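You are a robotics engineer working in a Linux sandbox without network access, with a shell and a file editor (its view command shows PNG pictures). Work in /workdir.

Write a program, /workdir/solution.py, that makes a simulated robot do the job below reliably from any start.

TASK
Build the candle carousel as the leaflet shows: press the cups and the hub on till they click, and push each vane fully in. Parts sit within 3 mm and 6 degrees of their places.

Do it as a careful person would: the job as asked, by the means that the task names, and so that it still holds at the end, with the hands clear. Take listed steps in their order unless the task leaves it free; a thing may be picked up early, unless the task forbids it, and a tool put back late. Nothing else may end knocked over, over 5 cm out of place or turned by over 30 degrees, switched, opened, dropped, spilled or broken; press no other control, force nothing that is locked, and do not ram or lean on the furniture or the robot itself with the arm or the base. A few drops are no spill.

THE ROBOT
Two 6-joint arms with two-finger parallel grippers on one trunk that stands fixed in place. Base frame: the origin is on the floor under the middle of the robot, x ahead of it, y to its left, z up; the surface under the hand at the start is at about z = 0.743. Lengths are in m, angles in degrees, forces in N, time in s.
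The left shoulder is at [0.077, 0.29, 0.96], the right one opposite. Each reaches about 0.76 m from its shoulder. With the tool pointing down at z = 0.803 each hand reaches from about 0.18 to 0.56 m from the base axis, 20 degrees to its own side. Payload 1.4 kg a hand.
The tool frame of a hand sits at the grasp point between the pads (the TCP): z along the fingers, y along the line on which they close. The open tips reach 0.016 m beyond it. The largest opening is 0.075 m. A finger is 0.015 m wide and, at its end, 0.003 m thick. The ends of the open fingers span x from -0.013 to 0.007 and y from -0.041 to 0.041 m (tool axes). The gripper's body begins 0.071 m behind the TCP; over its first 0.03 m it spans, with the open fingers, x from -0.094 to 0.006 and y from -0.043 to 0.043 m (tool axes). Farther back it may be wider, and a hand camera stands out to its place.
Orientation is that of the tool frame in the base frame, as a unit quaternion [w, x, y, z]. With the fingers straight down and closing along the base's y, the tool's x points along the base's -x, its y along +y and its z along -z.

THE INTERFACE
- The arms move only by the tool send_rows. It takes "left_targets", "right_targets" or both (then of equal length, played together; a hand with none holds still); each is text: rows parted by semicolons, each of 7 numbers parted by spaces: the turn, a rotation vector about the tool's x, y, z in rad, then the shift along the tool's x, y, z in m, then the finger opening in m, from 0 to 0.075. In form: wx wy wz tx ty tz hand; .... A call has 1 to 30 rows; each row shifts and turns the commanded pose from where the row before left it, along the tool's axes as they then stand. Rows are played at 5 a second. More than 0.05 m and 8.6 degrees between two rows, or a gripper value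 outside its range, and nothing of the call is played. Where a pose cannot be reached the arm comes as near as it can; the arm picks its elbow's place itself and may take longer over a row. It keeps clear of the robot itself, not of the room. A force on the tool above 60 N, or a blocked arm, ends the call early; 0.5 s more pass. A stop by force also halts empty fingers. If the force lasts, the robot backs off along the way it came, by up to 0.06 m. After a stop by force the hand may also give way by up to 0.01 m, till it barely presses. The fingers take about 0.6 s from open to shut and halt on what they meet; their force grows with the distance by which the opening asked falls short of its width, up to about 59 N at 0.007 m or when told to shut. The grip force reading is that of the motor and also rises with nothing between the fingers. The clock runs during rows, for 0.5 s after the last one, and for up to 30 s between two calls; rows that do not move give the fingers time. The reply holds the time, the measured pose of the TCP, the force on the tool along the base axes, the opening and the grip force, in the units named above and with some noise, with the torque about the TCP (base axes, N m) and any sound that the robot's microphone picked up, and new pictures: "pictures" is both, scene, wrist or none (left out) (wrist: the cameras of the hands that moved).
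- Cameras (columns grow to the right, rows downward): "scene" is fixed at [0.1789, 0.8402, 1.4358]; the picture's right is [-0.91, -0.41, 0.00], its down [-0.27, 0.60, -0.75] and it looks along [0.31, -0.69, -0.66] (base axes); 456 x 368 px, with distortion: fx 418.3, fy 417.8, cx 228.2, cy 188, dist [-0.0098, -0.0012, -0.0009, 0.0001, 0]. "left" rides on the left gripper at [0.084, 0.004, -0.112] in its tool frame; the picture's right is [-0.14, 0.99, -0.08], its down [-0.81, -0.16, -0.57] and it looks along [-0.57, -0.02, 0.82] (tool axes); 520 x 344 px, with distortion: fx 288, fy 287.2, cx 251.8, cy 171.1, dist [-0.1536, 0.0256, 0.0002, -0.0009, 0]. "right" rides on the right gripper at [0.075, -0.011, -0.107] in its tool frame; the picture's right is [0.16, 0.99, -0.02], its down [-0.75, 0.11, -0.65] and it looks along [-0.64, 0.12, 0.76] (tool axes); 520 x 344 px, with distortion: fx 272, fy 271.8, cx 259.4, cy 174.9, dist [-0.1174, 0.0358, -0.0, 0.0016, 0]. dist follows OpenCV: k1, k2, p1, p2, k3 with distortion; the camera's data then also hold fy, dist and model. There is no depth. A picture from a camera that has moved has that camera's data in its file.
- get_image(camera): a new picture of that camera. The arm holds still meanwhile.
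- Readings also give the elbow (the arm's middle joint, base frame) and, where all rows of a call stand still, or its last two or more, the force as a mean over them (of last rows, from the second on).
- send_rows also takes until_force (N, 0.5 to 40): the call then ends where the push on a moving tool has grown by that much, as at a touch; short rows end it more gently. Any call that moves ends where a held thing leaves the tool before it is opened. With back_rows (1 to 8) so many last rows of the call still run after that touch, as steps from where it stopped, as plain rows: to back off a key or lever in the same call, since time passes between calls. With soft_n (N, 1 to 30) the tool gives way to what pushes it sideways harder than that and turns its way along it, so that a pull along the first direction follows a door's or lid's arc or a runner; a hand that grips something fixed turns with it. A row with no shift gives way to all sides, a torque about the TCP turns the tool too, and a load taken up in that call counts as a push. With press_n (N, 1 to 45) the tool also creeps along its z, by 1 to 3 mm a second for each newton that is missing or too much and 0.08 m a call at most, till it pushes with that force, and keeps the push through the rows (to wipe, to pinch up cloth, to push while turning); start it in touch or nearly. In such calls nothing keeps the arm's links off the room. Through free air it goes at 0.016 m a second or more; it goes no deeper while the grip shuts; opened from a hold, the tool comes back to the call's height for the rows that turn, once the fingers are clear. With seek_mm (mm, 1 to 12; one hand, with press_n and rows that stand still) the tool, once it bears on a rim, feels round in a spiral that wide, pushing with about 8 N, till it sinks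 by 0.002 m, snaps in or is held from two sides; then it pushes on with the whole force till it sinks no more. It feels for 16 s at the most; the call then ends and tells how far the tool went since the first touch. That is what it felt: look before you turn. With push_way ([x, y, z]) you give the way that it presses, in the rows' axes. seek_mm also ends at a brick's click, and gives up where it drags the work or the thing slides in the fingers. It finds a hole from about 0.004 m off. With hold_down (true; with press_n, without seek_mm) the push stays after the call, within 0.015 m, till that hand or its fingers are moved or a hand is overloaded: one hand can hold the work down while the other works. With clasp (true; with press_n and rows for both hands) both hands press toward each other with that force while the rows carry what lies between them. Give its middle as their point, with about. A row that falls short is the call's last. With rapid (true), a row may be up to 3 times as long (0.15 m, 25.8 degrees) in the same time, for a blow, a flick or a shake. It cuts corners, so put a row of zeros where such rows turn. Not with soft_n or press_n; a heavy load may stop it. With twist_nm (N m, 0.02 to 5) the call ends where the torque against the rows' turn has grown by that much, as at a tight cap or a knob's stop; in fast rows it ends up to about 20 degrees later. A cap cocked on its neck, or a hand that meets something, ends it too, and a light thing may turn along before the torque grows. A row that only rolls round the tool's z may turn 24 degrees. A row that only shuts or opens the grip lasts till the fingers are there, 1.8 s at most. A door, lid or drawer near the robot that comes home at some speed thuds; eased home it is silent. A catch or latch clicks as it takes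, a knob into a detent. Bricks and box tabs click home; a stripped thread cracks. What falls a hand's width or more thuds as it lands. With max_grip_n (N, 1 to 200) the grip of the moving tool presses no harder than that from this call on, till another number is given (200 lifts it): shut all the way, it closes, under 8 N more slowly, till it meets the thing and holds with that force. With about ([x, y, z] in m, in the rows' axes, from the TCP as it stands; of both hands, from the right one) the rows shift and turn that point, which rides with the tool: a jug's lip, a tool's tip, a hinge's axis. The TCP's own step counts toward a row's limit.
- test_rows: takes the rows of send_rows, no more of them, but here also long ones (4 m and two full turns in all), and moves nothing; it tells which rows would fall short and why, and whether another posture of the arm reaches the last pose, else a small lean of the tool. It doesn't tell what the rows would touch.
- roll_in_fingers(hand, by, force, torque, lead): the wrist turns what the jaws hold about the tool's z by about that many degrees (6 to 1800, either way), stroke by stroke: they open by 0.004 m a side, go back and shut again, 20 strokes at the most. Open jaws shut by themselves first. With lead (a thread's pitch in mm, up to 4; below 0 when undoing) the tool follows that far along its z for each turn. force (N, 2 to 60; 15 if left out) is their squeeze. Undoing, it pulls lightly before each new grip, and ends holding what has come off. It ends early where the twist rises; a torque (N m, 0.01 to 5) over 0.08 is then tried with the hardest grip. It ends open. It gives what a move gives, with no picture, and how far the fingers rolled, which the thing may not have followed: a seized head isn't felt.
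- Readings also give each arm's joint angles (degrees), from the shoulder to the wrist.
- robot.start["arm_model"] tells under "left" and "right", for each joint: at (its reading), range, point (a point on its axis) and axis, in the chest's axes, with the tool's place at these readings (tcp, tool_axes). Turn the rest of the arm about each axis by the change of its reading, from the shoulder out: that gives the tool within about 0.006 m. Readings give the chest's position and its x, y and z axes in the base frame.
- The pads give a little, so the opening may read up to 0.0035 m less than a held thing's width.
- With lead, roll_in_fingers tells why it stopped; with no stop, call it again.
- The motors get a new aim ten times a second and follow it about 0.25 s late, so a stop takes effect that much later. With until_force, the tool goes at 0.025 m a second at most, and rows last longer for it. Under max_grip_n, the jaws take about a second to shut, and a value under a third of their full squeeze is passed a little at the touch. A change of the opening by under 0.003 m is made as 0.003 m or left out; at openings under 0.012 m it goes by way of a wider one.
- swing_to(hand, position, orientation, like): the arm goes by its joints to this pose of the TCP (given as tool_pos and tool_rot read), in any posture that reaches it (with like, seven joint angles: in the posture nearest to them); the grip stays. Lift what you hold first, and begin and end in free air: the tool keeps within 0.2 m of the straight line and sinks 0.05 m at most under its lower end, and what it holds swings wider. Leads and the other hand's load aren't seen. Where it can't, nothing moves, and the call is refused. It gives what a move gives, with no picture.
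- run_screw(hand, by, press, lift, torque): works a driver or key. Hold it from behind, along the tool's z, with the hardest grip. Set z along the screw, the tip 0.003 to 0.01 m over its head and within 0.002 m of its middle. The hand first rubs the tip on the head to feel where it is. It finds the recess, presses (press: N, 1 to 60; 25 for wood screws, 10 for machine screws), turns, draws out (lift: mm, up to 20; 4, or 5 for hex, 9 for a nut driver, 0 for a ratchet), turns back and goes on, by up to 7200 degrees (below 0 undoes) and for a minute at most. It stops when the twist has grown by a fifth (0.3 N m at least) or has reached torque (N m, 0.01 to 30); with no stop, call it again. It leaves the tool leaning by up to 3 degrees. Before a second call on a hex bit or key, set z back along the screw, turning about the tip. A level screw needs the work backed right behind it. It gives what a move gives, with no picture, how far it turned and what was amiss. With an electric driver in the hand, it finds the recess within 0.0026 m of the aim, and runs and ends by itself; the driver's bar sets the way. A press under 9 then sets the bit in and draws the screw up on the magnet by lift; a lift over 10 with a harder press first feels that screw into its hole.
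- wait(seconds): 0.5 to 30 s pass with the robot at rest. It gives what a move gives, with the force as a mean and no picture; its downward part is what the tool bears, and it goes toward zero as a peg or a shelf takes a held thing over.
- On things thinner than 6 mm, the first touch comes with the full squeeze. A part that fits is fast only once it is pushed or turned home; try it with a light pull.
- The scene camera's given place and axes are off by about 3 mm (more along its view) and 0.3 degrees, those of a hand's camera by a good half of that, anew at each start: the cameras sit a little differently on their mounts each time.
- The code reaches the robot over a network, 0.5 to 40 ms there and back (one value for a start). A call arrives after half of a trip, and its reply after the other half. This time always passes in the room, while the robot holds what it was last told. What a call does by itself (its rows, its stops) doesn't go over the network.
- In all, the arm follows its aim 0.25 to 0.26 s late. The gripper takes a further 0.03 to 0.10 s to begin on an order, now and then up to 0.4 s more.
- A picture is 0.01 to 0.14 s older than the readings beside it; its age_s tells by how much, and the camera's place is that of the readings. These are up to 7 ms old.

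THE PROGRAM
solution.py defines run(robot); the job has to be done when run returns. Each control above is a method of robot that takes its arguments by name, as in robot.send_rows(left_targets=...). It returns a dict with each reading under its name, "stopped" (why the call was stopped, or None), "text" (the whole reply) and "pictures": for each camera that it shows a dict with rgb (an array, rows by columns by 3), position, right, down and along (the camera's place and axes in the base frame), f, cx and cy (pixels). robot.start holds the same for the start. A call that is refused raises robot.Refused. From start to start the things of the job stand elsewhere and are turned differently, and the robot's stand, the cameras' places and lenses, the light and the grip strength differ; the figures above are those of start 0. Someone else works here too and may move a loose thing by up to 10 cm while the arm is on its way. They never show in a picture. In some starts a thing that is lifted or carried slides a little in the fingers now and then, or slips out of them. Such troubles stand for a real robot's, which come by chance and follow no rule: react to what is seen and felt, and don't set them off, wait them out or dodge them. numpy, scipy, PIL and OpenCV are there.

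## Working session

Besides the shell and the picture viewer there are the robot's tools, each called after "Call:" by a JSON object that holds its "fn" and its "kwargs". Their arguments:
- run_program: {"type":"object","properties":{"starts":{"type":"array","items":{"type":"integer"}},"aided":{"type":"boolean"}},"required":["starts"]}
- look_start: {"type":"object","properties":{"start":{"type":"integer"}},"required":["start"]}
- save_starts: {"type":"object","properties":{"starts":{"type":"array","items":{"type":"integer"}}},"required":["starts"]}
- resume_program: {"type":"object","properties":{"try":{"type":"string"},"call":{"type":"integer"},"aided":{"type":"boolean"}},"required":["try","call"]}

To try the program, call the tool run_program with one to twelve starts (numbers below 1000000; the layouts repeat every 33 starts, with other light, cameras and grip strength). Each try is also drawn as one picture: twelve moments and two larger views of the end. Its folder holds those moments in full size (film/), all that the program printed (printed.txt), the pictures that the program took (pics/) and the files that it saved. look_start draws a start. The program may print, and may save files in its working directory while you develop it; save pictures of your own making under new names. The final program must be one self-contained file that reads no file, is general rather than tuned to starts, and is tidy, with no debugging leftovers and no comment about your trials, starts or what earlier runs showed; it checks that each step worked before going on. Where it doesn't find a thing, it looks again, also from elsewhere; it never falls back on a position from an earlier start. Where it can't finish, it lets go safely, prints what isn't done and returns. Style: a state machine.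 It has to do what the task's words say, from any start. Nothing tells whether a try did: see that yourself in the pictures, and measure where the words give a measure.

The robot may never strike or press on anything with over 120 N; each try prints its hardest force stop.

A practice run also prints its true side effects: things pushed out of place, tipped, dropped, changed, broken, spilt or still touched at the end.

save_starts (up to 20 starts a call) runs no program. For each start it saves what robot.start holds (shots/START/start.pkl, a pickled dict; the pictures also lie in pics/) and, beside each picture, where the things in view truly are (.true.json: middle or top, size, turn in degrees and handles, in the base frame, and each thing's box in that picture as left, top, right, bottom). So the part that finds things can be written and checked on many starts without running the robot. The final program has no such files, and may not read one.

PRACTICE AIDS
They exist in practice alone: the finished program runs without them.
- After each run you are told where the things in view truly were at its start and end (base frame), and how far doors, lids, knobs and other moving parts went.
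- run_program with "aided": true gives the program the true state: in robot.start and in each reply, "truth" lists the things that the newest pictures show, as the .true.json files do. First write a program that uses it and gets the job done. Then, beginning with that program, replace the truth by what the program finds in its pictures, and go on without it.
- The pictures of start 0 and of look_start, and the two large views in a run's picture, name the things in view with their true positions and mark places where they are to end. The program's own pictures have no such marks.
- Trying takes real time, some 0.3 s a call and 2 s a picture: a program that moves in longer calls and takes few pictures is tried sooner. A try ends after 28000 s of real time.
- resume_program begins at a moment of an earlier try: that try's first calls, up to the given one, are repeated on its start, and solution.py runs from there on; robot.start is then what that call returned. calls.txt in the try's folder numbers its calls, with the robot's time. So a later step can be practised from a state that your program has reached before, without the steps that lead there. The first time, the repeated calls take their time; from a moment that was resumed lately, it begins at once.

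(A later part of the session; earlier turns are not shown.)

```bash
cd /workdir && cat src/d_arm.py src/e_plan.py
```

```text
# ---------------------------------------------------------------------------
# Driving the arms. Poses are true ones; only an arm's aim and read_tool are in the motors' terms.
# ---------------------------------------------------------------------------

STIFFNESS = np.array([80, 80, 80, 10, 10, 10])
FRICTION_LAG = np.array([0.15, 0.31, 0.16, 0.16, 0.19, 0.16]) * DEG
GIVE = 0.22 * MM
WIDE_OPEN = 0.075
PINCH = np.array([3, 0, 14]) * MM
HAND_PIECES = [Piece(corners / MM) for corners in (FINGER_TIP, FINGER_ROOT, PALM)]
ROOT_SKIN = HAND_PIECES[1].skin(9 * MM)
FINGER_SKIN = np.r_[FINGER_TIP, HAND_PIECES[0].skin(5 * MM), ROOT_SKIN]
LINK_BALLS = [(6, np.mgrid[-86:0:12, -36:37:12, -79:-78].reshape(3, -1).T * MM, 14),
              (6, np.linspace((-44, 0, -105), (-44, 0, -190), 6) * MM, 32), (6, [(-0.08, 0, -0.1)], 20),
              (3, np.linspace((74, 0, 45), (74, 0, 80), 3) * MM, 40), (3, np.linspace((0, 0, 0), (50, 0, 50), 3) * MM, 40),
              (2, np.linspace((0, 0, 45), (245, 0, 60), 9) * MM, 40), (1, np.linspace((0, 0, 90), (0, 0, 270), 7) * MM, 40)]


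def hand_hides(tool, width, points, eye):
    points, eye = carry(inverse(tool), points), carry(inverse(tool), eye)
    hidden = HAND_PIECES[2].hides(points, eye)
    for piece, way in itertools.product(HAND_PIECES[:2], (1, -1)):
        hidden |= piece.hides(points * (1, way, 1) - EY * width / 2, eye * (1, way, 1) - EY * width / 2)
    return hidden


def line(start, goal, step):
    count = int(max(length(goal[:3, 3] - start[:3, 3]), 0.15 * length(rotvec_of(goal @ inverse(start)))) / step) + 1
    return np.array([between(start, goal, k / count) for k in range(count + 1)])


def strokes(size, count, turning):
    """Shifts to and fro in the xy plane, which turn by an angle each row and grow to this size."""
    steps = np.arange(count)
    return ring(turning * steps, np.interp(steps, (0, count - 5, count - 1), (0.25, 1, 0)) * size * np.sin(0.8 * steps))


class Setback(Exception):
    """A step did not work; the scene has to be looked at anew."""


class Arm:
    def __init__(self, robot, side, arms):
        self.robot, self.side, self.arms = robot, side, arms
        self.calibration = Calibration(side)
        self.angles, self.play, self.trim = None, np.zeros(6), np.zeros(6)
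        self._note(robot.start)
        self.aim, self.adrift, self.opening = self.read_tool, True, WIDE_OPEN
        self.held, self.hold, self.claims = None, None, []
        self.sounds, self.pushing = "", 0.0
        picture = robot.start["pictures"][side]
        self.lens = carry(inverse(self.read_tool), picture["position"])

    @property
    def other(self):
        return next(arm for arm in self.arms if arm is not self)

    @property
    def tool(self):
        return self.calibration.correction(self.angles, self.play) @ self.read_tool

    @property
    def posture(self):
        return self.calibration.posture(self.tool)[0]

    def bearing(self, place):
        return heading(place - shoulder(self.side))

    def reaches(self, poses, margin=2 * DEG):
        return self.calibration.posture(np.asarray(poses))[1] > margin

    def balls(self, width):
        """Balls that cover the arm: the link, centre and radius of each."""
        camera = self.lens + (0.006, 0, -0.012)
        groups = [(6, (FINGER_SKIN + EY * width / 2) * (1, way, 1), 0.5) for way in (1, -1)]
        groups += [(6, [camera], 20), (6, np.linspace((-0.015, 0, -0.125), camera, 10), 12)] + LINK_BALLS
        return [np.concatenate(column) for column in zip(*[
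            (np.full(len(centres), link), centres, np.full(len(centres), radius * MM)) for link, centres, radius in groups])]

    def balls_at(self, posture):
        links, centres, radii = self.balls(self.width)
        frames = self.calibration.frames(posture)[links]
        return np.einsum("nij,nj->ni", frames[:, :3, :3], centres) + frames[:, :3, 3], radii

    def hides(self, points, eye):
        if length(carry(self.tool, self.lens) - eye) < 0.02:
            return np.zeros(len(points), bool)
        return hand_hides(self.tool, self.width, points, eye)

    def _note(self, reply):
        w, x, y, z = reply[self.side + "_tool_rot"]
        self.read_tool = pose(reply[self.side + "_tool_pos"], Rotation.from_quat([x, y, z, w]).as_rotvec())
        before, self.angles = self.angles, posture_for(self.side, self.read_tool)[0]
        if before is not None:
            self.play = np.clip(self.play + (self.angles - before) / (0.135 * DEG), -1, 1)
        self.width = reply[self.side + "_gripper_width"]
        self.force = np.array(reply.get(self.side + "_mean force", reply[self.side + "_contact_force"]))

    def _call(self, name, **arguments):
        try:
            reply = getattr(self.robot, name)(**arguments)
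        except self.robot.Refused as refusal:
            self.adrift = self.other.adrift = True
            raise Setback(f"{name} was refused: {refusal}") from refusal
        for arm in self.arms:
            arm._note(reply)
            if arm.held:
                arm.held.pose = arm.tool @ arm.hold
        self.sounds += " ".join(str(value) for key, value in reply.items() if key == "heard")
        return reply

    def relax(self):
        """Aim at the place where the tool is. This makes the aim known again after a stop, unless the robot refuses it."""
        self.aim = self.read_tool
        x, y, z, w = Rotation.from_matrix(self.aim[:3, :3]).as_quat()
        with contextlib.suppress(Setback):
            self._call("swing_to", hand=self.side, position=self.aim[:3, 3].tolist(), orientation=[w, x, y, z])
            self.adrift = False

    def _rows(self, postures):
        if self.adrift:
            self.relax()
        rows = []
        for goal in tool_at(self.side, postures):
            start, step = self.aim, inverse(self.aim) @ goal
            count = int(max(length(step[:3, 3]) / 0.048, length(rotvec_of(step)) / (8.3 * DEG))) + 1
            for k in range(count):
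                step = inverse(self.aim) @ between(start, goal, (k + 1) / count)
                row = np.r_[rotvec_of(step), step[:3, 3], self.opening].round(4)
                self.aim = self.aim @ pose(row[3:6], row[:3])
                rows.append(" ".join(f"{value:.4f}" for value in row))
        return rows

    def drive(self, *postures, **options):
        """Play a list of motor postures, one a row. A second list is played by the other arm meanwhile."""
        self.pushing = 0.0
        rows = {arm.side: arm._rows(each) for arm, each in zip((self, self.other), postures)}
        for first in range(0, len(rows[self.side]), 30):
            reply = self._call("send_rows", **{side + "_targets": "; ".join(rows[side][first:first + 30]) for side in rows}, **options)
            trouble = reply["stopped"] or next((key for key in reply if "out of reach" in key), None)
            if trouble:
                self.adrift = self.other.adrift = True
                raise Setback(trouble)

    def stay(self, rows, **options):
        if self.adrift:
            self.relax()
        self.drive([posture_for(self.side, self.aim)[0]] * rows, **options)

    def leads(self, postures, force=np.zeros(3)):
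        """Motor postures for true ones; each joint is led by what its friction and a push with this force take."""
        ways = np.clip(np.diff(postures, axis=0, prepend=[self.posture]) / (0.18 * DEG), -1, 1)
        motors = [self.calibration.motor_angles(posture, way) for posture, way in zip(postures, ways)]
        return motors + FRICTION_LAG * ways + self.trim + self.bend(postures, force)

    def follow(self, postures, force=np.zeros(3)):
        self.drive(self.leads(postures, force))

    def glide(self, goal, step=12 * MM):
        """Move the tool on a straight line."""
        self.follow(self.calibration.posture(line(self.tool, goal, step)[1:])[0])

    def settle(self, goal, within=1.0 * MM, tries=7):
        """Bring the fingertips, or the end of what they hold, to the goal more closely than friction lets one move do."""
        point = self.hold[:3, 3] if self.held else PINCH
        for attempt in range(tries):
            self.glide(goal)
            if length(carry(self.tool, point) - carry(goal, point)) < within + 0.15 * MM * attempt:
                return
            self.trim = np.clip(self.trim + 0.3 * (self.calibration.posture(goal)[0] - self.posture), -DEG, DEG)

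    def bend(self, posture, force=-EZ):
        """How far beyond their places the joints must aim for the fingertips to push with this force."""
        frames = link_frames(self.side, posture)
        levers = (frames[..., 6:, :, :] @ pose(PINCH))[..., :3, 3] - frames[..., :6, :3, 3]
        return np.cross(joint_axes(frames), levers) @ force / STIFFNESS

    def rub(self, at, force, shifts):
        """Keep up a light push while the tool is drawn aside by one shift a row."""
        self.follow(self.calibration.posture(pose(shifts) @ at)[0], force)

    def lasting_push(self, posture):
        """The force with which the arm can go on pushing down without counting as blocked."""
        ahead = inverse(tool_at(self.side, posture)) @ tool_at(self.side, posture + 35 * self.bend(posture))
        angle = Rotation.from_matrix(ahead[..., :3, :3]).magnitude()
        return 35 / np.maximum(length(ahead[..., :3, 3]) / 0.195, angle / (37 * DEG))

    def push(self, at, forces, rocking=0.0):
        """Push down with one force a row, while a torque of the given size circles to work the part in."""
        posture = self.calibration.posture(at)[0]
        torques = ring(0.8 * np.arange(len(forces)), rocking) @ joint_axes(link_frames(self.side, posture)).T
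        self.drive(self.calibration.motor_angles(posture, self.play) + np.outer(forces, self.bend(posture)) + torques / STIFFNESS)
        self.pushing = forces[-1]

    def ease(self):
        """Take the load off the tool without moving it."""
        for _ in range(2):
            self.drive([self.angles] * 2)

    def fingers(self, opening):
        self.opening = float(np.clip(opening, 0, WIDE_OPEN))
        self.stay(4)

    def shut(self, squeeze, rows=8):
        self.opening = 0.0
        self.stay(rows, max_grip_n=squeeze)

    def spread(self):
        """Empty fingers open wide with the next move, out of the camera's way."""
        self.opening = self.opening if self.held else WIDE_OPEN

    def look(self):
        self.stay(1)
        return View(self.robot.get_image(camera=self.side)["pictures"][self.side], self)


# ---------------------------------------------------------------------------
# Finding free ways for an arm.
# ---------------------------------------------------------------------------

BODY_SECTIONS = [((-1, -1), (0.125, 0.95)), ((-1, 0.74), (0.175, 0.86))]
ARM_GAP = 22 * MM
ROOMY = 25 * MM


class NoWay(Setback):
    """An arm found no free way, and has not moved."""


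class Space:
    """The room that one arm has, with given finger width and load, among things and the other arm."""

    def __init__(self, arm, floor, cruise, parts, clutter, other_postures):
        self.arm, self.floor, self.cruise, self.parts = arm, floor, cruise, parts
        things = np.concatenate([clutter] + [part.skin() for part in parts])
        voxels = np.floor(things / (7 * MM)) @ (1, 1e3, 1e6)
        self.fine, self.coarse = (cKDTree(cloud, balanced_tree=False) for cloud in (things, things[np.unique(voxels, return_index=True)[1]]))
        centres, radii = map(np.concatenate, zip(*map(arm.other.balls_at, other_postures)))
        self.other = [(cKDTree(centres[radii == radius]), radius + ARM_GAP) for radius in set(radii)]
        self.other_box = centres.min(0) - 0.13, centres.max(0) + 0.13
        self.load(max(arm.width, arm.opening), arm.held, arm.hold)

    def load(self, width, part=None, hold=None):
        self.links, self.centres, self.radii = self.arm.balls(width)
        return self.add(carry(hold, SKINS[part.kind][::len(SKINS[part.kind]) // 250] * part.scale)) if part else self

    def add(self, points):
        """Let further points ride with the tool."""
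        self.links, self.radii = np.r_[self.links, [6] * len(points)], np.r_[self.radii, [0] * len(points)]
        self.centres = np.r_[self.centres, points]
        return self

    def _spread(self, postures):
        """Where the balls are, and how far their centres are from the robot's trunk and the arm's own upper half."""
        links = self.arm.calibration.frames(postures)
        centres = np.empty((len(links), len(self.links), 3))
        for link in np.unique(self.links):
            mine = self.links == link
            centres[:, mine] = self.centres[mine] @ links[:, link, :3, :3].transpose(0, 2, 1) + links[:, None, link, :3, 3]
        upper = (centres - links[:, None, 1, :3, 3]) @ links[:, 1, :3, :3]
        upper[..., 2] -= np.clip(upper[..., 2], 0, LINKS[1, 2])
        own = [length(upper) - 55 * MM] + [length(centres[..., ::2] - centres[..., ::2].clip(*box)) for box in BODY_SECTIONS]
        return centres, np.where(self.links == 6, np.min(own, 0), np.inf)

    def allows(self, aims):
        """Whether the motors may be aimed at these postures."""
        return joint_margin(aims).min() > 0 and (self._spread(aims)[1] > self.radii).all()

    def gaps(self, postures, enough=ROOMY):
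        """How far the arm is from touching anything in each posture, as far as that is less than enough."""
        centres, own = self._spread(postures)
        gaps = np.minimum(centres[..., 2] - self.floor, own)
        thin, close = np.broadcast_to(self.radii < 5 * MM, gaps.shape), (centres == centres.clip(*self.other_box)).all(2)
        checks = [(self.fine, 0, thin, MM), (self.coarse, MM, ~thin, 0.04)] + [(*cloud, close, 0.04) for cloud in self.other]
        for tree, extra, chosen, largest in checks:
            if chosen.any():
                gaps[chosen] = np.minimum(gaps[chosen], tree.query(centres[chosen], distance_upper_bound=enough + extra + largest)[0] - extra)
        return np.minimum((gaps - self.radii).min(1), enough)

    def gap(self, *poses, enough=ROOMY):
        postures, margins = self.arm.calibration.posture(np.array(poses))
        return self.gaps(postures, enough).min() if margins.min() > 2 * DEG else -1.0

    def hidden(self, points, tool):
        """The share of the points that parts hide from the hand's camera."""
        return np.any([part.hides(points, carry(tool, self.arm.lens)) for part in self.parts], 0).mean()

    def lowness(self, postures):
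        """How far the hand or its load is below the height at which it should travel."""
        tools, mine = self.arm.calibration.frames(postures)[:, 6, 2], self.links == 6
        return np.maximum(self.cruise - tools[:, 3] - (tools[:, :3] @ self.centres[mine].T - self.radii[mine]).min(1), 0)

    def above(self, tool, height):
        """A pose of the tool that is up to this much higher, with a free straight way to it."""
        inward, need = unit((shoulder(self.arm.side) - tool[:3, 3]) * (1, 1, 0)), min(self.gap(tool) - MM, 5 * MM)
        for share, back in itertools.product((1, 0.6, 0.3), (0, 0.4, 0.8)):
            higher = nudged(tool, share * height * (EZ + back * inward))
            if self.arm.reaches(higher) and self.gap(*line(tool, higher, 0.012)[1:]) > need:
                return higher
        return tool

    def route(self, start, goal):
        """Postures, one a row, that lead from start to goal; near both, the way may be as narrow and low as it is there."""
        def distance(a, b):
            return length((a - b) * (0.45, 0.45, 0.35, 0.22, 0.17, 0.12))

        def steps(a, b, stride):
            return np.linspace(a, b, int(distance(a, b) / stride) + 2)[1:]

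        def free(a, b):
            postures = steps(a, b, 0.015)
            away = np.c_[distance(postures, start), distance(postures, goal)]
            need = np.minimum((end_gaps + 0.12 * care * away).min(1), ROOMY * care) - 2 * MM
            batches = np.array_split(random.permutation(len(postures)), len(postures) // 8 + 1)
            return ((self.lowness(postures) < np.maximum(end_lows - (care - 0.6) * away, 0).max(1) + 0.02).all()
                    and all((self.gaps(postures[batch]) > need[batch]).all() for batch in batches))

        end_gaps, end_lows, care = self.gaps([start, goal]), self.lowness([start, goal]), 1.0
        random = np.random.default_rng(0)
        trees, way = [[[start]], [[goal]]], [start, goal] if free(start, goal) else None
        for n in range(0 if way else 1500):
            care = max(1 - n / 1000, 0.35)
            mine, theirs = trees[n % 2], trees[1 - n % 2]
            lure = start + (goal - start) * random.random()
            lure[1:3] += ((-10 * DEG, 0) - lure[1:3]) * random.random()
            lure = np.clip(lure + random.normal(0, min(5 + n / 10, 30) * DEG, 6), JOINT_LOW + 8 * DEG, JOINT_HIGH - 8 * DEG)
            branch = mine[distance(np.array([branch[-1] for branch in mine]), lure).argmin()]
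            via = steps(branch[-1], lure, random.uniform(0.03, 0.2))[0]
            if abs(via[1:4].sum() - 60 * DEG) < 90 * DEG and via[2] > -60 * DEG and free(branch[-1], via):
                mine.append(branch + [via])
                rest = theirs[distance(np.array([branch[-1] for branch in theirs]), via).argmin()]
                if free(via, rest[-1]):
                    way = (mine[-1] + rest[::-1])[::-1 if n % 2 else 1]
                    break
        if way is None:
            raise NoWay(f"no free way for the {self.arm.side} arm")
        for i in range(len(way) - 2, 0, -1):
            if free(way[i - 1], way[i + 1]):
                del way[i]
        return np.concatenate([steps(a, b, 0.03) for a, b in zip(way, way[1:])])
```

```bash
cd /workdir && cat src/f_find.py src/g_bench.py
```

```text
# ---------------------------------------------------------------------------
# Finding parts: pictures are laid onto levels above the table, where only
# the colours and edges that truly lie at that height agree between them.
# ---------------------------------------------------------------------------

CELL = 2 * MM
RAIL_HEIGHT = 14 * MM
RAILS = np.array([23, 83]) * MM


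class Overview:
    def __init__(self, views, low=(0.14, -0.66), high=(0.86, 0.74)):
        self.views, self.low = views, np.array(low)
        self.coarse = np.ceil((np.array(high) - low) / (4 * CELL)).astype(int)
        self.levels = {}

    def level(self, height):
        """Edges (their direction doubled, as complex numbers) at a height, and how red, green and brassy it is there."""
        if height not in self.levels:
            cells = (np.moveaxis(np.indices(self.coarse), 0, -1) * 4 + 1.5) * CELL + self.low
            points = np.dstack([cells, np.full(self.coarse, height)])
            sums, total = 0, 0.3
            for view in self.views:
                near = np.minimum(0.4 / length(points - view.eye), 1) ** 3 * unit(view.eye - points)[..., 2]
                sight = cv2.resize(np.dstack([view.project(points), near]).astype(np.float32), None, fx=4, fy=4)
                colour = sample(view.colour, sight[..., :2])
                weight = sight[..., 2] * (sample(view.free, sight[..., :2]) > 7)
                down, across = np.gradient(colour, axis=(0, 1))
                edges = ((down + 1j * across) ** 2).sum(2)
                sums = sums + weight * np.array([edges / (abs(edges) + 60), np.clip(redness(colour) / 0.15 - 2.2, 0, 1),
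                                                 np.clip(greenness(colour) / 0.1 - 0.5, 0, 1), np.clip(yellowness(colour) / 0.12 - 1, 0, 1)])
                total = total + weight
            self.levels[height] = sums / total
        return self.levels[height][0], *self.levels[height][1:].real

    def outline_votes(self, corners, height, blur=0.6):
        """How well a flat outline lies on edges, for each place of its origin."""
        half = int(length(corners).max() / CELL + 3 * blur) + 2
        kernel = np.zeros((2 * half + 1,) * 2, complex)
        for a, b in zip(corners, np.roll(corners, -1, 0)):
            cells = np.round(half - np.linspace(a, b, 100)[:, :2] / CELL).astype(int)
            np.add.at(kernel, tuple(cells.T), -np.exp(-2j * heading(b - a)) * length(b - a))
        kernel = ndimage.gaussian_filter(kernel / abs(kernel).sum(), blur)
        return signal.fftconvolve(self.level(height)[0], kernel, "same").real

    def guesses(self, kind, floor, scale, lying=False):
        """Places at which a part of this kind may stand or lie at this height, the likeliest first."""
        def circle(radius, height, blur=0.6):
            return self.outline_votes(turned((radius, 0)) * MM * scale, floor + height * MM * scale, blur)

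        def colour(channel, *heights):
            votes = [ndimage.gaussian_filter(self.level(floor + height * MM * scale)[channel], 2.5) for height in heights]
            return np.min(votes, 0)

        yaws = None
        if kind == "vane":
            outline = np.array([(x, y, 0) for x, y in (TAB + BLADE)[::2] + (TAB + BLADE)[::-2]]) * MM * scale
            turns = np.arange(0, 360, 5) * DEG
            votes = np.array([self.outline_votes(carry(turn(EZ, a), outline), floor + 4 * MM, 0.9) for a in turns], np.float32)
            votes, yaws, floor = votes.max(0), turns[votes.argmax(0)], floor + 2 * MM
        elif lying:
            votes = {"cup": lambda: circle(16, 14, 1.2) * colour(3, 14) * 1.5,
                     "candle": lambda: ndimage.gaussian_filter(colour(1, 9), 7) * 2,
                     "fir": lambda: ndimage.gaussian_filter(colour(2, 12), 4),
                     "hub": lambda: colour(1, 36)}[kind]()
        else:
            votes = {"foot": lambda: np.max([circle(radius, 14, 1.5) for radius in range(102, 124, 3)], 0),
                     "cup": lambda: (circle(18, 14) + circle(10, 28)) * colour(3, 14) / 2,
                     "spindle": lambda: circle(62, 8),
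                     "candle": lambda: colour(1, 14, 28, 42),
                     "fir": lambda: colour(2, 28, 42),
                     "hub": lambda: colour(1, 42) - 0.5 * colour(1, 8)}[kind]()
        peaks = np.argwhere((votes == ndimage.maximum_filter(votes, 15)) & (votes > 0.08))
        return [pose([*(self.low + peak * CELL), floor], EZ * (0 if yaws is None else yaws[tuple(peak)]))
                for peak in peaks[np.argsort(-votes[tuple(peaks.T)])]]


def find_turn(part, views, others=()):
    """Turn the foot, spindle or hub about its axis so that its studs, pegs or faces lie as the pictures show."""
    if part.kind == "hub":
        tries = [Part("hub", part.pose @ turn(EZ, a * DEG), part.scale) for a in (0, 15, 30, -15)]
        scores = [fit({hub: freedoms((2, 2, 1), (0, 0, 5))}, views, others)[0] for hub in tries]
        part.pose = tries[np.argmax(scores)].pose
    elif part.kind in ("foot", "spindle"):
        pins = (STUDS if part.kind == "foot" else PEGS) + (0, 0, 4)
        turns = np.arange(-180 / len(pins), 180 / len(pins)) * DEG
        points = part.point([carry(turn(EZ, a), pins * MM) for a in turns]).reshape(-1, 3)
        votes = np.zeros(len(turns))
        for view in views:
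            pixels = view.project(points)
            seen = sample(view.free, pixels) > 5
            for other in others:
                seen &= ~other.hides(points, view.eye)
            brass = np.where(seen, yellowness(sample(view.colour, pixels)), 1.0).reshape(len(turns), -1).T.ravel()
            brass = ndimage.white_tophat(brass, 15 if part.kind == "foot" else 25, mode="wrap")
            votes += (np.minimum(brass, 0.2).reshape(len(pins), -1).T * seen.reshape(len(turns), -1)).sum(1)
        part.pose = part.pose @ turn(EZ, turns[ndimage.gaussian_filter1d(votes, 1.5, mode="wrap").argmax()])


def likeness(kind, at, scale, views, others=()):
    """How well the pictures show a part of this kind in about this pose, from 0 to 1."""
    return fit({Part(kind, at, scale): freedoms((1, 1, 1), (1, 1, 1))}, views, others)[0]


def turn_by_rider(part, seat, views, others):
    """Turn the part so that the seat comes under the rider that shows best on its circle. Tells whether one showed."""
    radius = length((seat.pose[:3, 3] - part.place)[:2])
    circle = part.pose @ turn(EZ, np.arange(0, 2 * np.pi, 12 * MM / radius)) @ inverse(part.pose) @ seat.pose
    riders = [Part(seat.kind, at, part.scale) for at in circle]
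    scores = [fit({rider: freedoms((1, 4, 1), axes=rider.pose[:3, :3])}, views, others)[0] for rider in riders]
    if max(scores) > 0.42:
        angle = heading(riders[np.argmax(scores)].place - part.place) - heading(seat.pose[:3, 3] - part.place)
        part.pose = part.pose @ turn(EZ, wrap(angle, 2 * np.pi / FITTINGS[seat.kind].count))
    return max(scores) > 0.42


def follow_turn(part, views, others):
    """Find the turn of a part that carries others; their places tell its like sides apart."""
    others = [other for other in others if other not in part.family()]
    seats = [seat for seat in part.seats if len(FITTINGS[seat.kind].places) > 1]
    taken = np.array([seat.part is not None for seat in seats])
    if part.kind == "hub" or not taken.any() or not turn_by_rider(part, seats[0], views, [part, *others]):
        find_turn(part, views, others)
    if 0 < taken.sum() < len(seats):
        shown = np.array([likeness(seat.kind, seat.pose, part.scale, views, [part, *others]) for seat in seats])
        merits = [np.roll(taken, k) @ np.maximum(shown, 0.3) + 0.15 * (k == 0) for k in range(len(seats))]
        part.pose = part.pose @ turn(EZ, np.argmax(merits) * 2 * np.pi / len(seats))


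def nearest_views(views, place, count=7):
    seeing = [view for view in views if sample(view.free, view.project(place + ring([0, 2, 4], 0.01))).max() > 8]
    return sorted(seeing, key=lambda view: length(view.eye - place))[:count]


def overlap(part, others):
    tree = cKDTree(part.skin()[::5, :2])
    return any((tree.query(other.skin()[::9, :2], distance_upper_bound=3 * MM)[0] < 1).mean() > 0.3
               or (cKDTree(other.skin()[::3, :2]).query(part.middle()[:2])[0] < 4 * MM) for other in others)


def find_standing(kind, count, overview, floor, scale, known):
    """Up to count parts of a kind that stand at this height, apart from the known things."""
    found = []
    doubt = freedoms((6, 6, 7), growth=0.04) if scale is None else freedoms((2, 2, 1.5), (0, 0, 2 * (kind == "vane")))
    guesses = (Part(kind, at, scale or 1.0) for at in overview.guesses(kind, floor, scale or 1.0))
    for part in itertools.islice((part for part in guesses if not overlap(part, known)), count + 4):
        views = nearest_views(overview.views, part.middle())
        if kind != "hub":
            fit({part: doubt}, views, known)
        find_turn(part, views, known)
        found.append((fit({part: freedoms((1, 1, 1), (0, 0, 2), 0.01 * (scale is None))}, views, known)[0], part))
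    chosen = []
    for score, part in sorted(found, key=lambda pair: -pair[0]):
        if score > 0.42 and len(chosen) < count and not overlap(part, chosen):
            chosen.append(part)
    return chosen


def find_strayed(kind, overview, floor, scale, known, seats):
    """Where a part may have come to rest, in any of its ways, on the table, on other things or in a seat; the likeliest first."""
    def apart(part, others):
        return all(length((other.middle() - part.middle())[:2]) > 16 * MM for other in others if other.kind == kind)

    def score(part, count, *doubts):
        views = nearest_views(overview.views, part.middle(), count)
        shares = [fit({part: freedoms([doubt] * 3, [2 * doubt] * 3)}, views, known)[0] for doubt in doubts]
        return shares[-1] * (len(views) > 1 and apart(part, known))

    tries = [Part(kind, nudged(seat.pose, out * seat.outward), scale) for seat in seats for out in (0, 10 * MM)]
    for height, tilt in itertools.product(floor + np.array([0, 16, 32]) * MM, RESTING_TILTS[kind]):
        rest = resting_pose(kind, tilt * DEG, scale) if tilt else np.eye(4)
        places = (at for at in overview.guesses(kind, height, scale, tilt > 0) if apart(Part(kind, at @ rest, scale), known))
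        yaws = np.arange(0, 360, 30) if tilt % 180 else (0, 20, 40) if kind == "hub" else (0,)
        tries += [Part(kind, at @ turn(EZ, yaw * DEG) @ rest, scale) for at in itertools.islice(places, 4) for yaw in yaws]
    tries.sort(key=lambda part: -score(part, 3, 4))
    found = []
    for share, part in sorted(((score(part, 6, 3, 1), part) for part in tries[:10]), key=lambda pair: -pair[0]):
        if share > 0.42 and apart(part, found):
            if tilt_of(part.pose) < 6 * DEG:
                part.pose = pose(part.middle(), EZ * heading(part.pose[:3, 0])) @ pose(-SKINS[kind].mean(0) * scale)
            found.append(part)
    return found


def follow_creep(vane, views, others):
    """Find how far a fitted vane has crept out of its slot; it droops the more, the farther. Tells how well it shows."""
    seat, across = vane.seat, np.cross(EZ, vane.seat.outward)
    tries = [Part("vane", nudged(seat.pose, out * MM * seat.outward, across / (23 - out)), vane.scale) for out in (0, 4, 8, 12)]
    others = [other for other in others if other is not vane]
    shares = [fit({trial: freedoms((2.5, 1, 1), (2, 2, 2), axes=seat.pose[:3, :3])}, views, others)[0] for trial in tries]
    vane.pose = tries[np.argmax(shares)].pose
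    return max(shares)


# ---------------------------------------------------------------------------
# The bench: what is known of the scene, and moving and looking in it.
# ---------------------------------------------------------------------------

REST = np.array([20, -12, 10, 65, 0, 0]) * DEG
TOUR = np.array([(-30, -25, 35, 40, -10, 30), (-35, 5, 5, 70, -5, -10), (-45, 25, -5, 65, 10, 20), (-50, 30, -20, 76, 35, -70),
                 (-35, 5, 20, 65, 20, -70), (-30, -15, 20, 70, 25, -70), (0, -20, 30, 70, -35, -75), (0, 5, 0, 70, -10, 10),
                 (-5, 0, 20, 75, 30, 35), (10, -20, 15, 75, 0, 55), (25, -20, 30, 65, -20, 75), (50, 10, 0, 70, -35, 50),
                 (40, 0, 5, 76, -25, -15), (30, -10, 45, 20, 10, -45)]) * DEG
GAZE = unit(np.array([-0.33, 0, 0.94]))
USUAL_TABLE = 0.743
TRAVEL_HEIGHT = 0.11


def mirrored(arm, posture):
    return posture * np.where(np.array(JOINT_AXES) == 1, 1, SIDES[arm.side])


def grid(low, high, step):
    return combinations(*(np.arange(a, b + step / 2, step) for a, b in zip(low, high))).T


class Bench:
    def __init__(self, robot):
        self.arms = []
        self.arms += [Arm(robot, side, self.arms) for side in SIDES]
        self.foot, self.parts, self.clutter = None, [], np.zeros((1, 3))
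        self.table, self.scale = USUAL_TABLE, None
        self.unseen_height = 0.09
        self.borders, self.rails = None, None
        self.random = np.random.default_rng(0)

    def all(self, kind):
        return [part for part in self.parts if part.kind == kind]

    def loose(self, *kinds):
        return [part for part in self.parts if part.kind in kinds and not part.seat]

    def astray(self):
        return [part for part in self.parts if part.missed > 1]

    def besides(self, part):
        return [thing for thing in self.parts + self.arms if thing is not part]

    def free_seats(self, kind):
        return [seat for part in self.foot.family() for seat in part.seats if seat.kind == kind and not seat.part]

    def undone(self):
        """How many parts of each kind are still to be fitted, in the leaflet's order."""
        counts = {kind: fitting.count - len(self.all(kind)) + len(self.loose(kind)) for kind, fitting in FITTINGS.items()}
        return {kind: count for kind, count in counts.items() if count}

    def next_kind(self):
        return next(iter(self.undone()), None)

    def resting(self, without=()):
        return [part for part in self.parts if part not in without and all(part is not arm.held for arm in self.arms)]

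    def points(self, without=()):
        return np.concatenate([self.clutter] + [part.skin() for part in self.resting(without)])

    def inside(self, places):
        """How far the places lie within the patch of table over which the kit was spread."""
        return -(places[..., :2] @ self.borders[:, :2].T + self.borders[:, 2]).max(-1)

    def space(self, arm, without=(), alone=False):
        return Space(arm, self.table + self.unseen_height - 3 * MM, self.table + TRAVEL_HEIGHT, self.resting(without),
                     self.clutter, [mirrored(arm.other, REST)] if alone else [arm.other.posture, *arm.other.claims])

    def go(self, arm, posture):
        arm.trim = np.zeros(6)
        arm.follow(self.space(arm).route(arm.posture, posture))

    def move(self, arm, goal):
        if not arm.reaches(goal, 0):
            raise Setback("a pose is out of reach")
        self.go(arm, arm.calibration.posture(goal)[0])

    def rise(self, arm, height):
        arm.glide(self.space(arm).above(arm.tool, height))

    def rest(self, arm):
        if abs(arm.posture - mirrored(arm, REST)).max() > 3 * DEG:
            self.go(arm, mirrored(arm, REST))

    def showing(self, part, views):
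        """Those of the views in which the part should be well seen."""
        return [view for view in views if length(part.middle() - view.eye) < 0.6 and len(outline_of(part, view, self.besides(part))[0]) >= 25]

    def likeness(self, part, views):
        return likeness(part.kind, part.pose, part.scale, views, self.besides(part))

    def look(self, arm):
        """A view from where the arm is. Counts for each loose part how many views in a row have failed to show it."""
        view = arm.look()
        for part in self.resting():
            if not part.seat and self.showing(part, [view]):
                part.missed = part.missed + 1 if self.likeness(part, [view]) < 0.25 else 0
        return view

    def viewpoints(self, arm, points, apart_from, distance, slope):
        """Poses of the hand for seeing the points from another side than the given views do, the best first."""
        target = points.mean(0)
        yaws, pitches, extras = combinations(np.arange(-90, 91, 15) * DEG, np.arange(0, 61, 10) * DEG, (0, 0.04, 0.09, 0.16, 0.25, 0.36))
        poses = hand_pose(target, arm.bearing(target) + yaws, pitches) @ pose(-arm.lens - np.outer(distance + extras, GAZE))
        sights = poses[:, :3, :3] @ GAZE
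        costs = 4 * extras + 0.6 * abs(np.arcsin(-sights[:, 2]) - slope) + 0.05 * abs(yaws)
        costs += np.max([(sights @ unit(target - view.eye)) ** 2 for view in apart_from] or [0], 0)
        space, queue = self.space(arm), sorted((costs[number], number, False) for number in np.flatnonzero(arm.reaches(poses, 4 * DEG)))
        while queue:
            cost, number, checked = heapq.heappop(queue)
            if checked:
                yield poses[number]
            elif space.gap(poses[number]) > 20 * MM:
                hidden = [thing.hides(points, carry(poses[number], arm.lens)) for thing in self.parts + [arm.other]]
                heapq.heappush(queue, (cost + 2 * np.any(hidden, 0).mean(), number, True))

    def look_at(self, arm, points, apart_from=(), distance=0.25, slope=50 * DEG):
        """A list with a view of the points, or an empty one if the arm can get none."""
        for at in itertools.islice(self.viewpoints(arm, np.atleast_2d(points), apart_from, distance, slope), 0, 30, 10):
            try:
                self.move(arm, at)
            except NoWay:
                continue
            return [self.look(arm)]
        return []

    def tour(self, wander):
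        """Views of the whole table from many postures of both arms."""
        views = []
        for arm in self.arms:
            self.rest(arm.other)
            arm.spread()
            for posture in TOUR[::int(SIDES[arm.side])]:
                posture = mirrored(arm, posture) + wander * self.random.uniform(-1, 1, 6) * (1, 0, 0, 0.5, 1, 2)
                if not self.parts or self.space(arm).gaps([posture])[0] > 20 * MM:
                    self.go(arm, posture)
                    views.append(arm.look())
        return views

    def get_bearings(self, overview):
        """Calibrate the arms, find the foot, which tells the table's height and the kit's size, and then the other parts."""
        marks, misfit = calibrate(overview.views, [arm.calibration for arm in self.arms])
        for self.foot in find_standing("foot", 1, overview, self.table, None, []) if misfit < 2 else ():
            self.parts, self.table, self.scale = [self.foot], self.foot.place[2], self.foot.scale
            for kind in ("spindle", "candle", "fir", "hub", "vane", "cup"):
                floor = self.table + RAIL_HEIGHT * self.scale * (kind == "vane")
                self.parts += find_standing(kind, FITTINGS[kind].count, overview, floor, self.scale, self.parts)
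            self.map_surroundings(marks)

    def find_foot(self, overview):
        """Find the foot again, with all that it carries, if it has been moved. Tells whether its place is known."""
        if self.foot in self.astray():
            for found in find_standing("foot", 1, overview, self.table, self.scale, self.resting(self.foot.family())):
                self.foot.pose, self.foot.missed = nudged(self.foot.pose, found.place - self.foot.place), 0
                for part in self.foot.family():
                    follow_turn(part, nearest_views(overview.views, part.place, 4), self.parts)
        return self.foot not in self.astray()

    def nearest_arms(self, place):
        return sorted(self.arms, key=lambda arm: length(place - shoulder(arm.side)) + bool(arm.held))

    def look_around(self, arm, place, distance, slopes):
        views = []
        self.rest(arm.other)
        arm.spread()
        for slope in slopes:
            views += self.look_at(arm, place, views, distance, slope * DEG)
        return views

    def trace(self, kind, overview):
        """Add a part that has strayed, if the overview and then closer looks show one. Tells whether they did."""
        scene = self.table, self.scale, self.resting(), self.free_seats(kind)
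        for guess in find_strayed(kind, overview, *scene)[:2]:
            place = guess.middle()
            views = self.look_around(self.nearest_arms(place)[0], place, 0.2, (65, 40, 40)) + nearest_views(overview.views, place, 3)
            for part in find_strayed(kind, Overview(views, place[:2] - 0.13, place[:2] + 0.13), *scene):
                self.parts.append(part)
                self.note_seat(part, views)
                return True
        return False

    def note_seat(self, part, views):
        """Count a part as fitted if the views show it in a seat."""
        for seat in self.free_seats(part.kind):
            if length(part.place - seat.pose[:3, 3]) < 25 * MM and not FITTINGS[part.kind].clicks:
                fit({seat.base: freedoms((4, 4, 1), (0, 0, 3))}, views, self.besides(seat.base))
                if length(part.place - seat.pose[:3, 3]) < (14 if part.kind == "vane" else 5) * MM:
                    part.seat, seat.part = seat, part
                    return

    def map_surroundings(self, marks):
        """Note the patch of table in use, the vanes' ribbed rest, and the marks seen on other things."""
        kit = np.concatenate([part.skin()[::3] for part in self.parts])
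        self.borders = ConvexHull(kit[:, :2]).equations
        marks = marks[(marks[:, 2] > self.table) & (cKDTree(kit[:, :2]).query(marks[:, :2])[0] > 20 * MM)]
        marks = marks[(cKDTree(marks).query(marks, 3)[0][:, 2] < 40 * MM) & (self.inside(marks) < 0) & (marks[:, 0] > 0.2)]
        clouds = [self.clutter, marks]
        vanes = self.all("vane")
        if vanes:
            frame = pose(self.table * EZ, EZ * heading(np.mean([vane.pose[:3, 0] for vane in vanes], 0)))
            tabs = carry(inverse(frame), [vane.place for vane in vanes])[:, :2]
            low, high = tabs.min(0) - (0.01, 0.04), tabs.max(0) + (0.1 * self.scale + 0.015, 0.04)
            ribs = itertools.product(np.add.outer(tabs[:, 0], RAILS * self.scale).ravel(), np.arange(low[1], high[1], 3 * MM))
            clouds += [carry(frame, grid([*low, MM], [*high, MM], 10 * MM)), carry(frame, [(x, y, RAIL_HEIGHT) for x, y in ribs])]
            self.rails = frame, tabs[:, 1].min(), tabs[:, 1].max()
        self.clutter = np.concatenate(clouds)

    def confirm(self, part, views, doubt):
        """Refine the part's pose, and make sure that the newest view shows it there."""
        tilt, small = 2 * (tilt_of(part.pose) > 10 * DEG), part.kind in ("cup", "candle", "fir")
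        fit({part: freedoms((doubt, doubt, 1.5), (tilt, tilt, max(tilt, 0.7 * doubt * (not small))), 0.025 * small)}, views, self.besides(part))
        part.scale = self.scale
        newest = self.showing(part, views)[-1:]
        if newest and self.likeness(part, newest) < 0.33:
            self.miss(part)
        self.check()

    def miss(self, part):
        (self.foot if part.seat else part).missed = 2

    def unseat(self, part):
        part.seat.part = part.seat = None
        self.miss(part)

    def check(self):
        for part in self.astray():
            raise Setback(f"a {part.kind} is not where it was")
```

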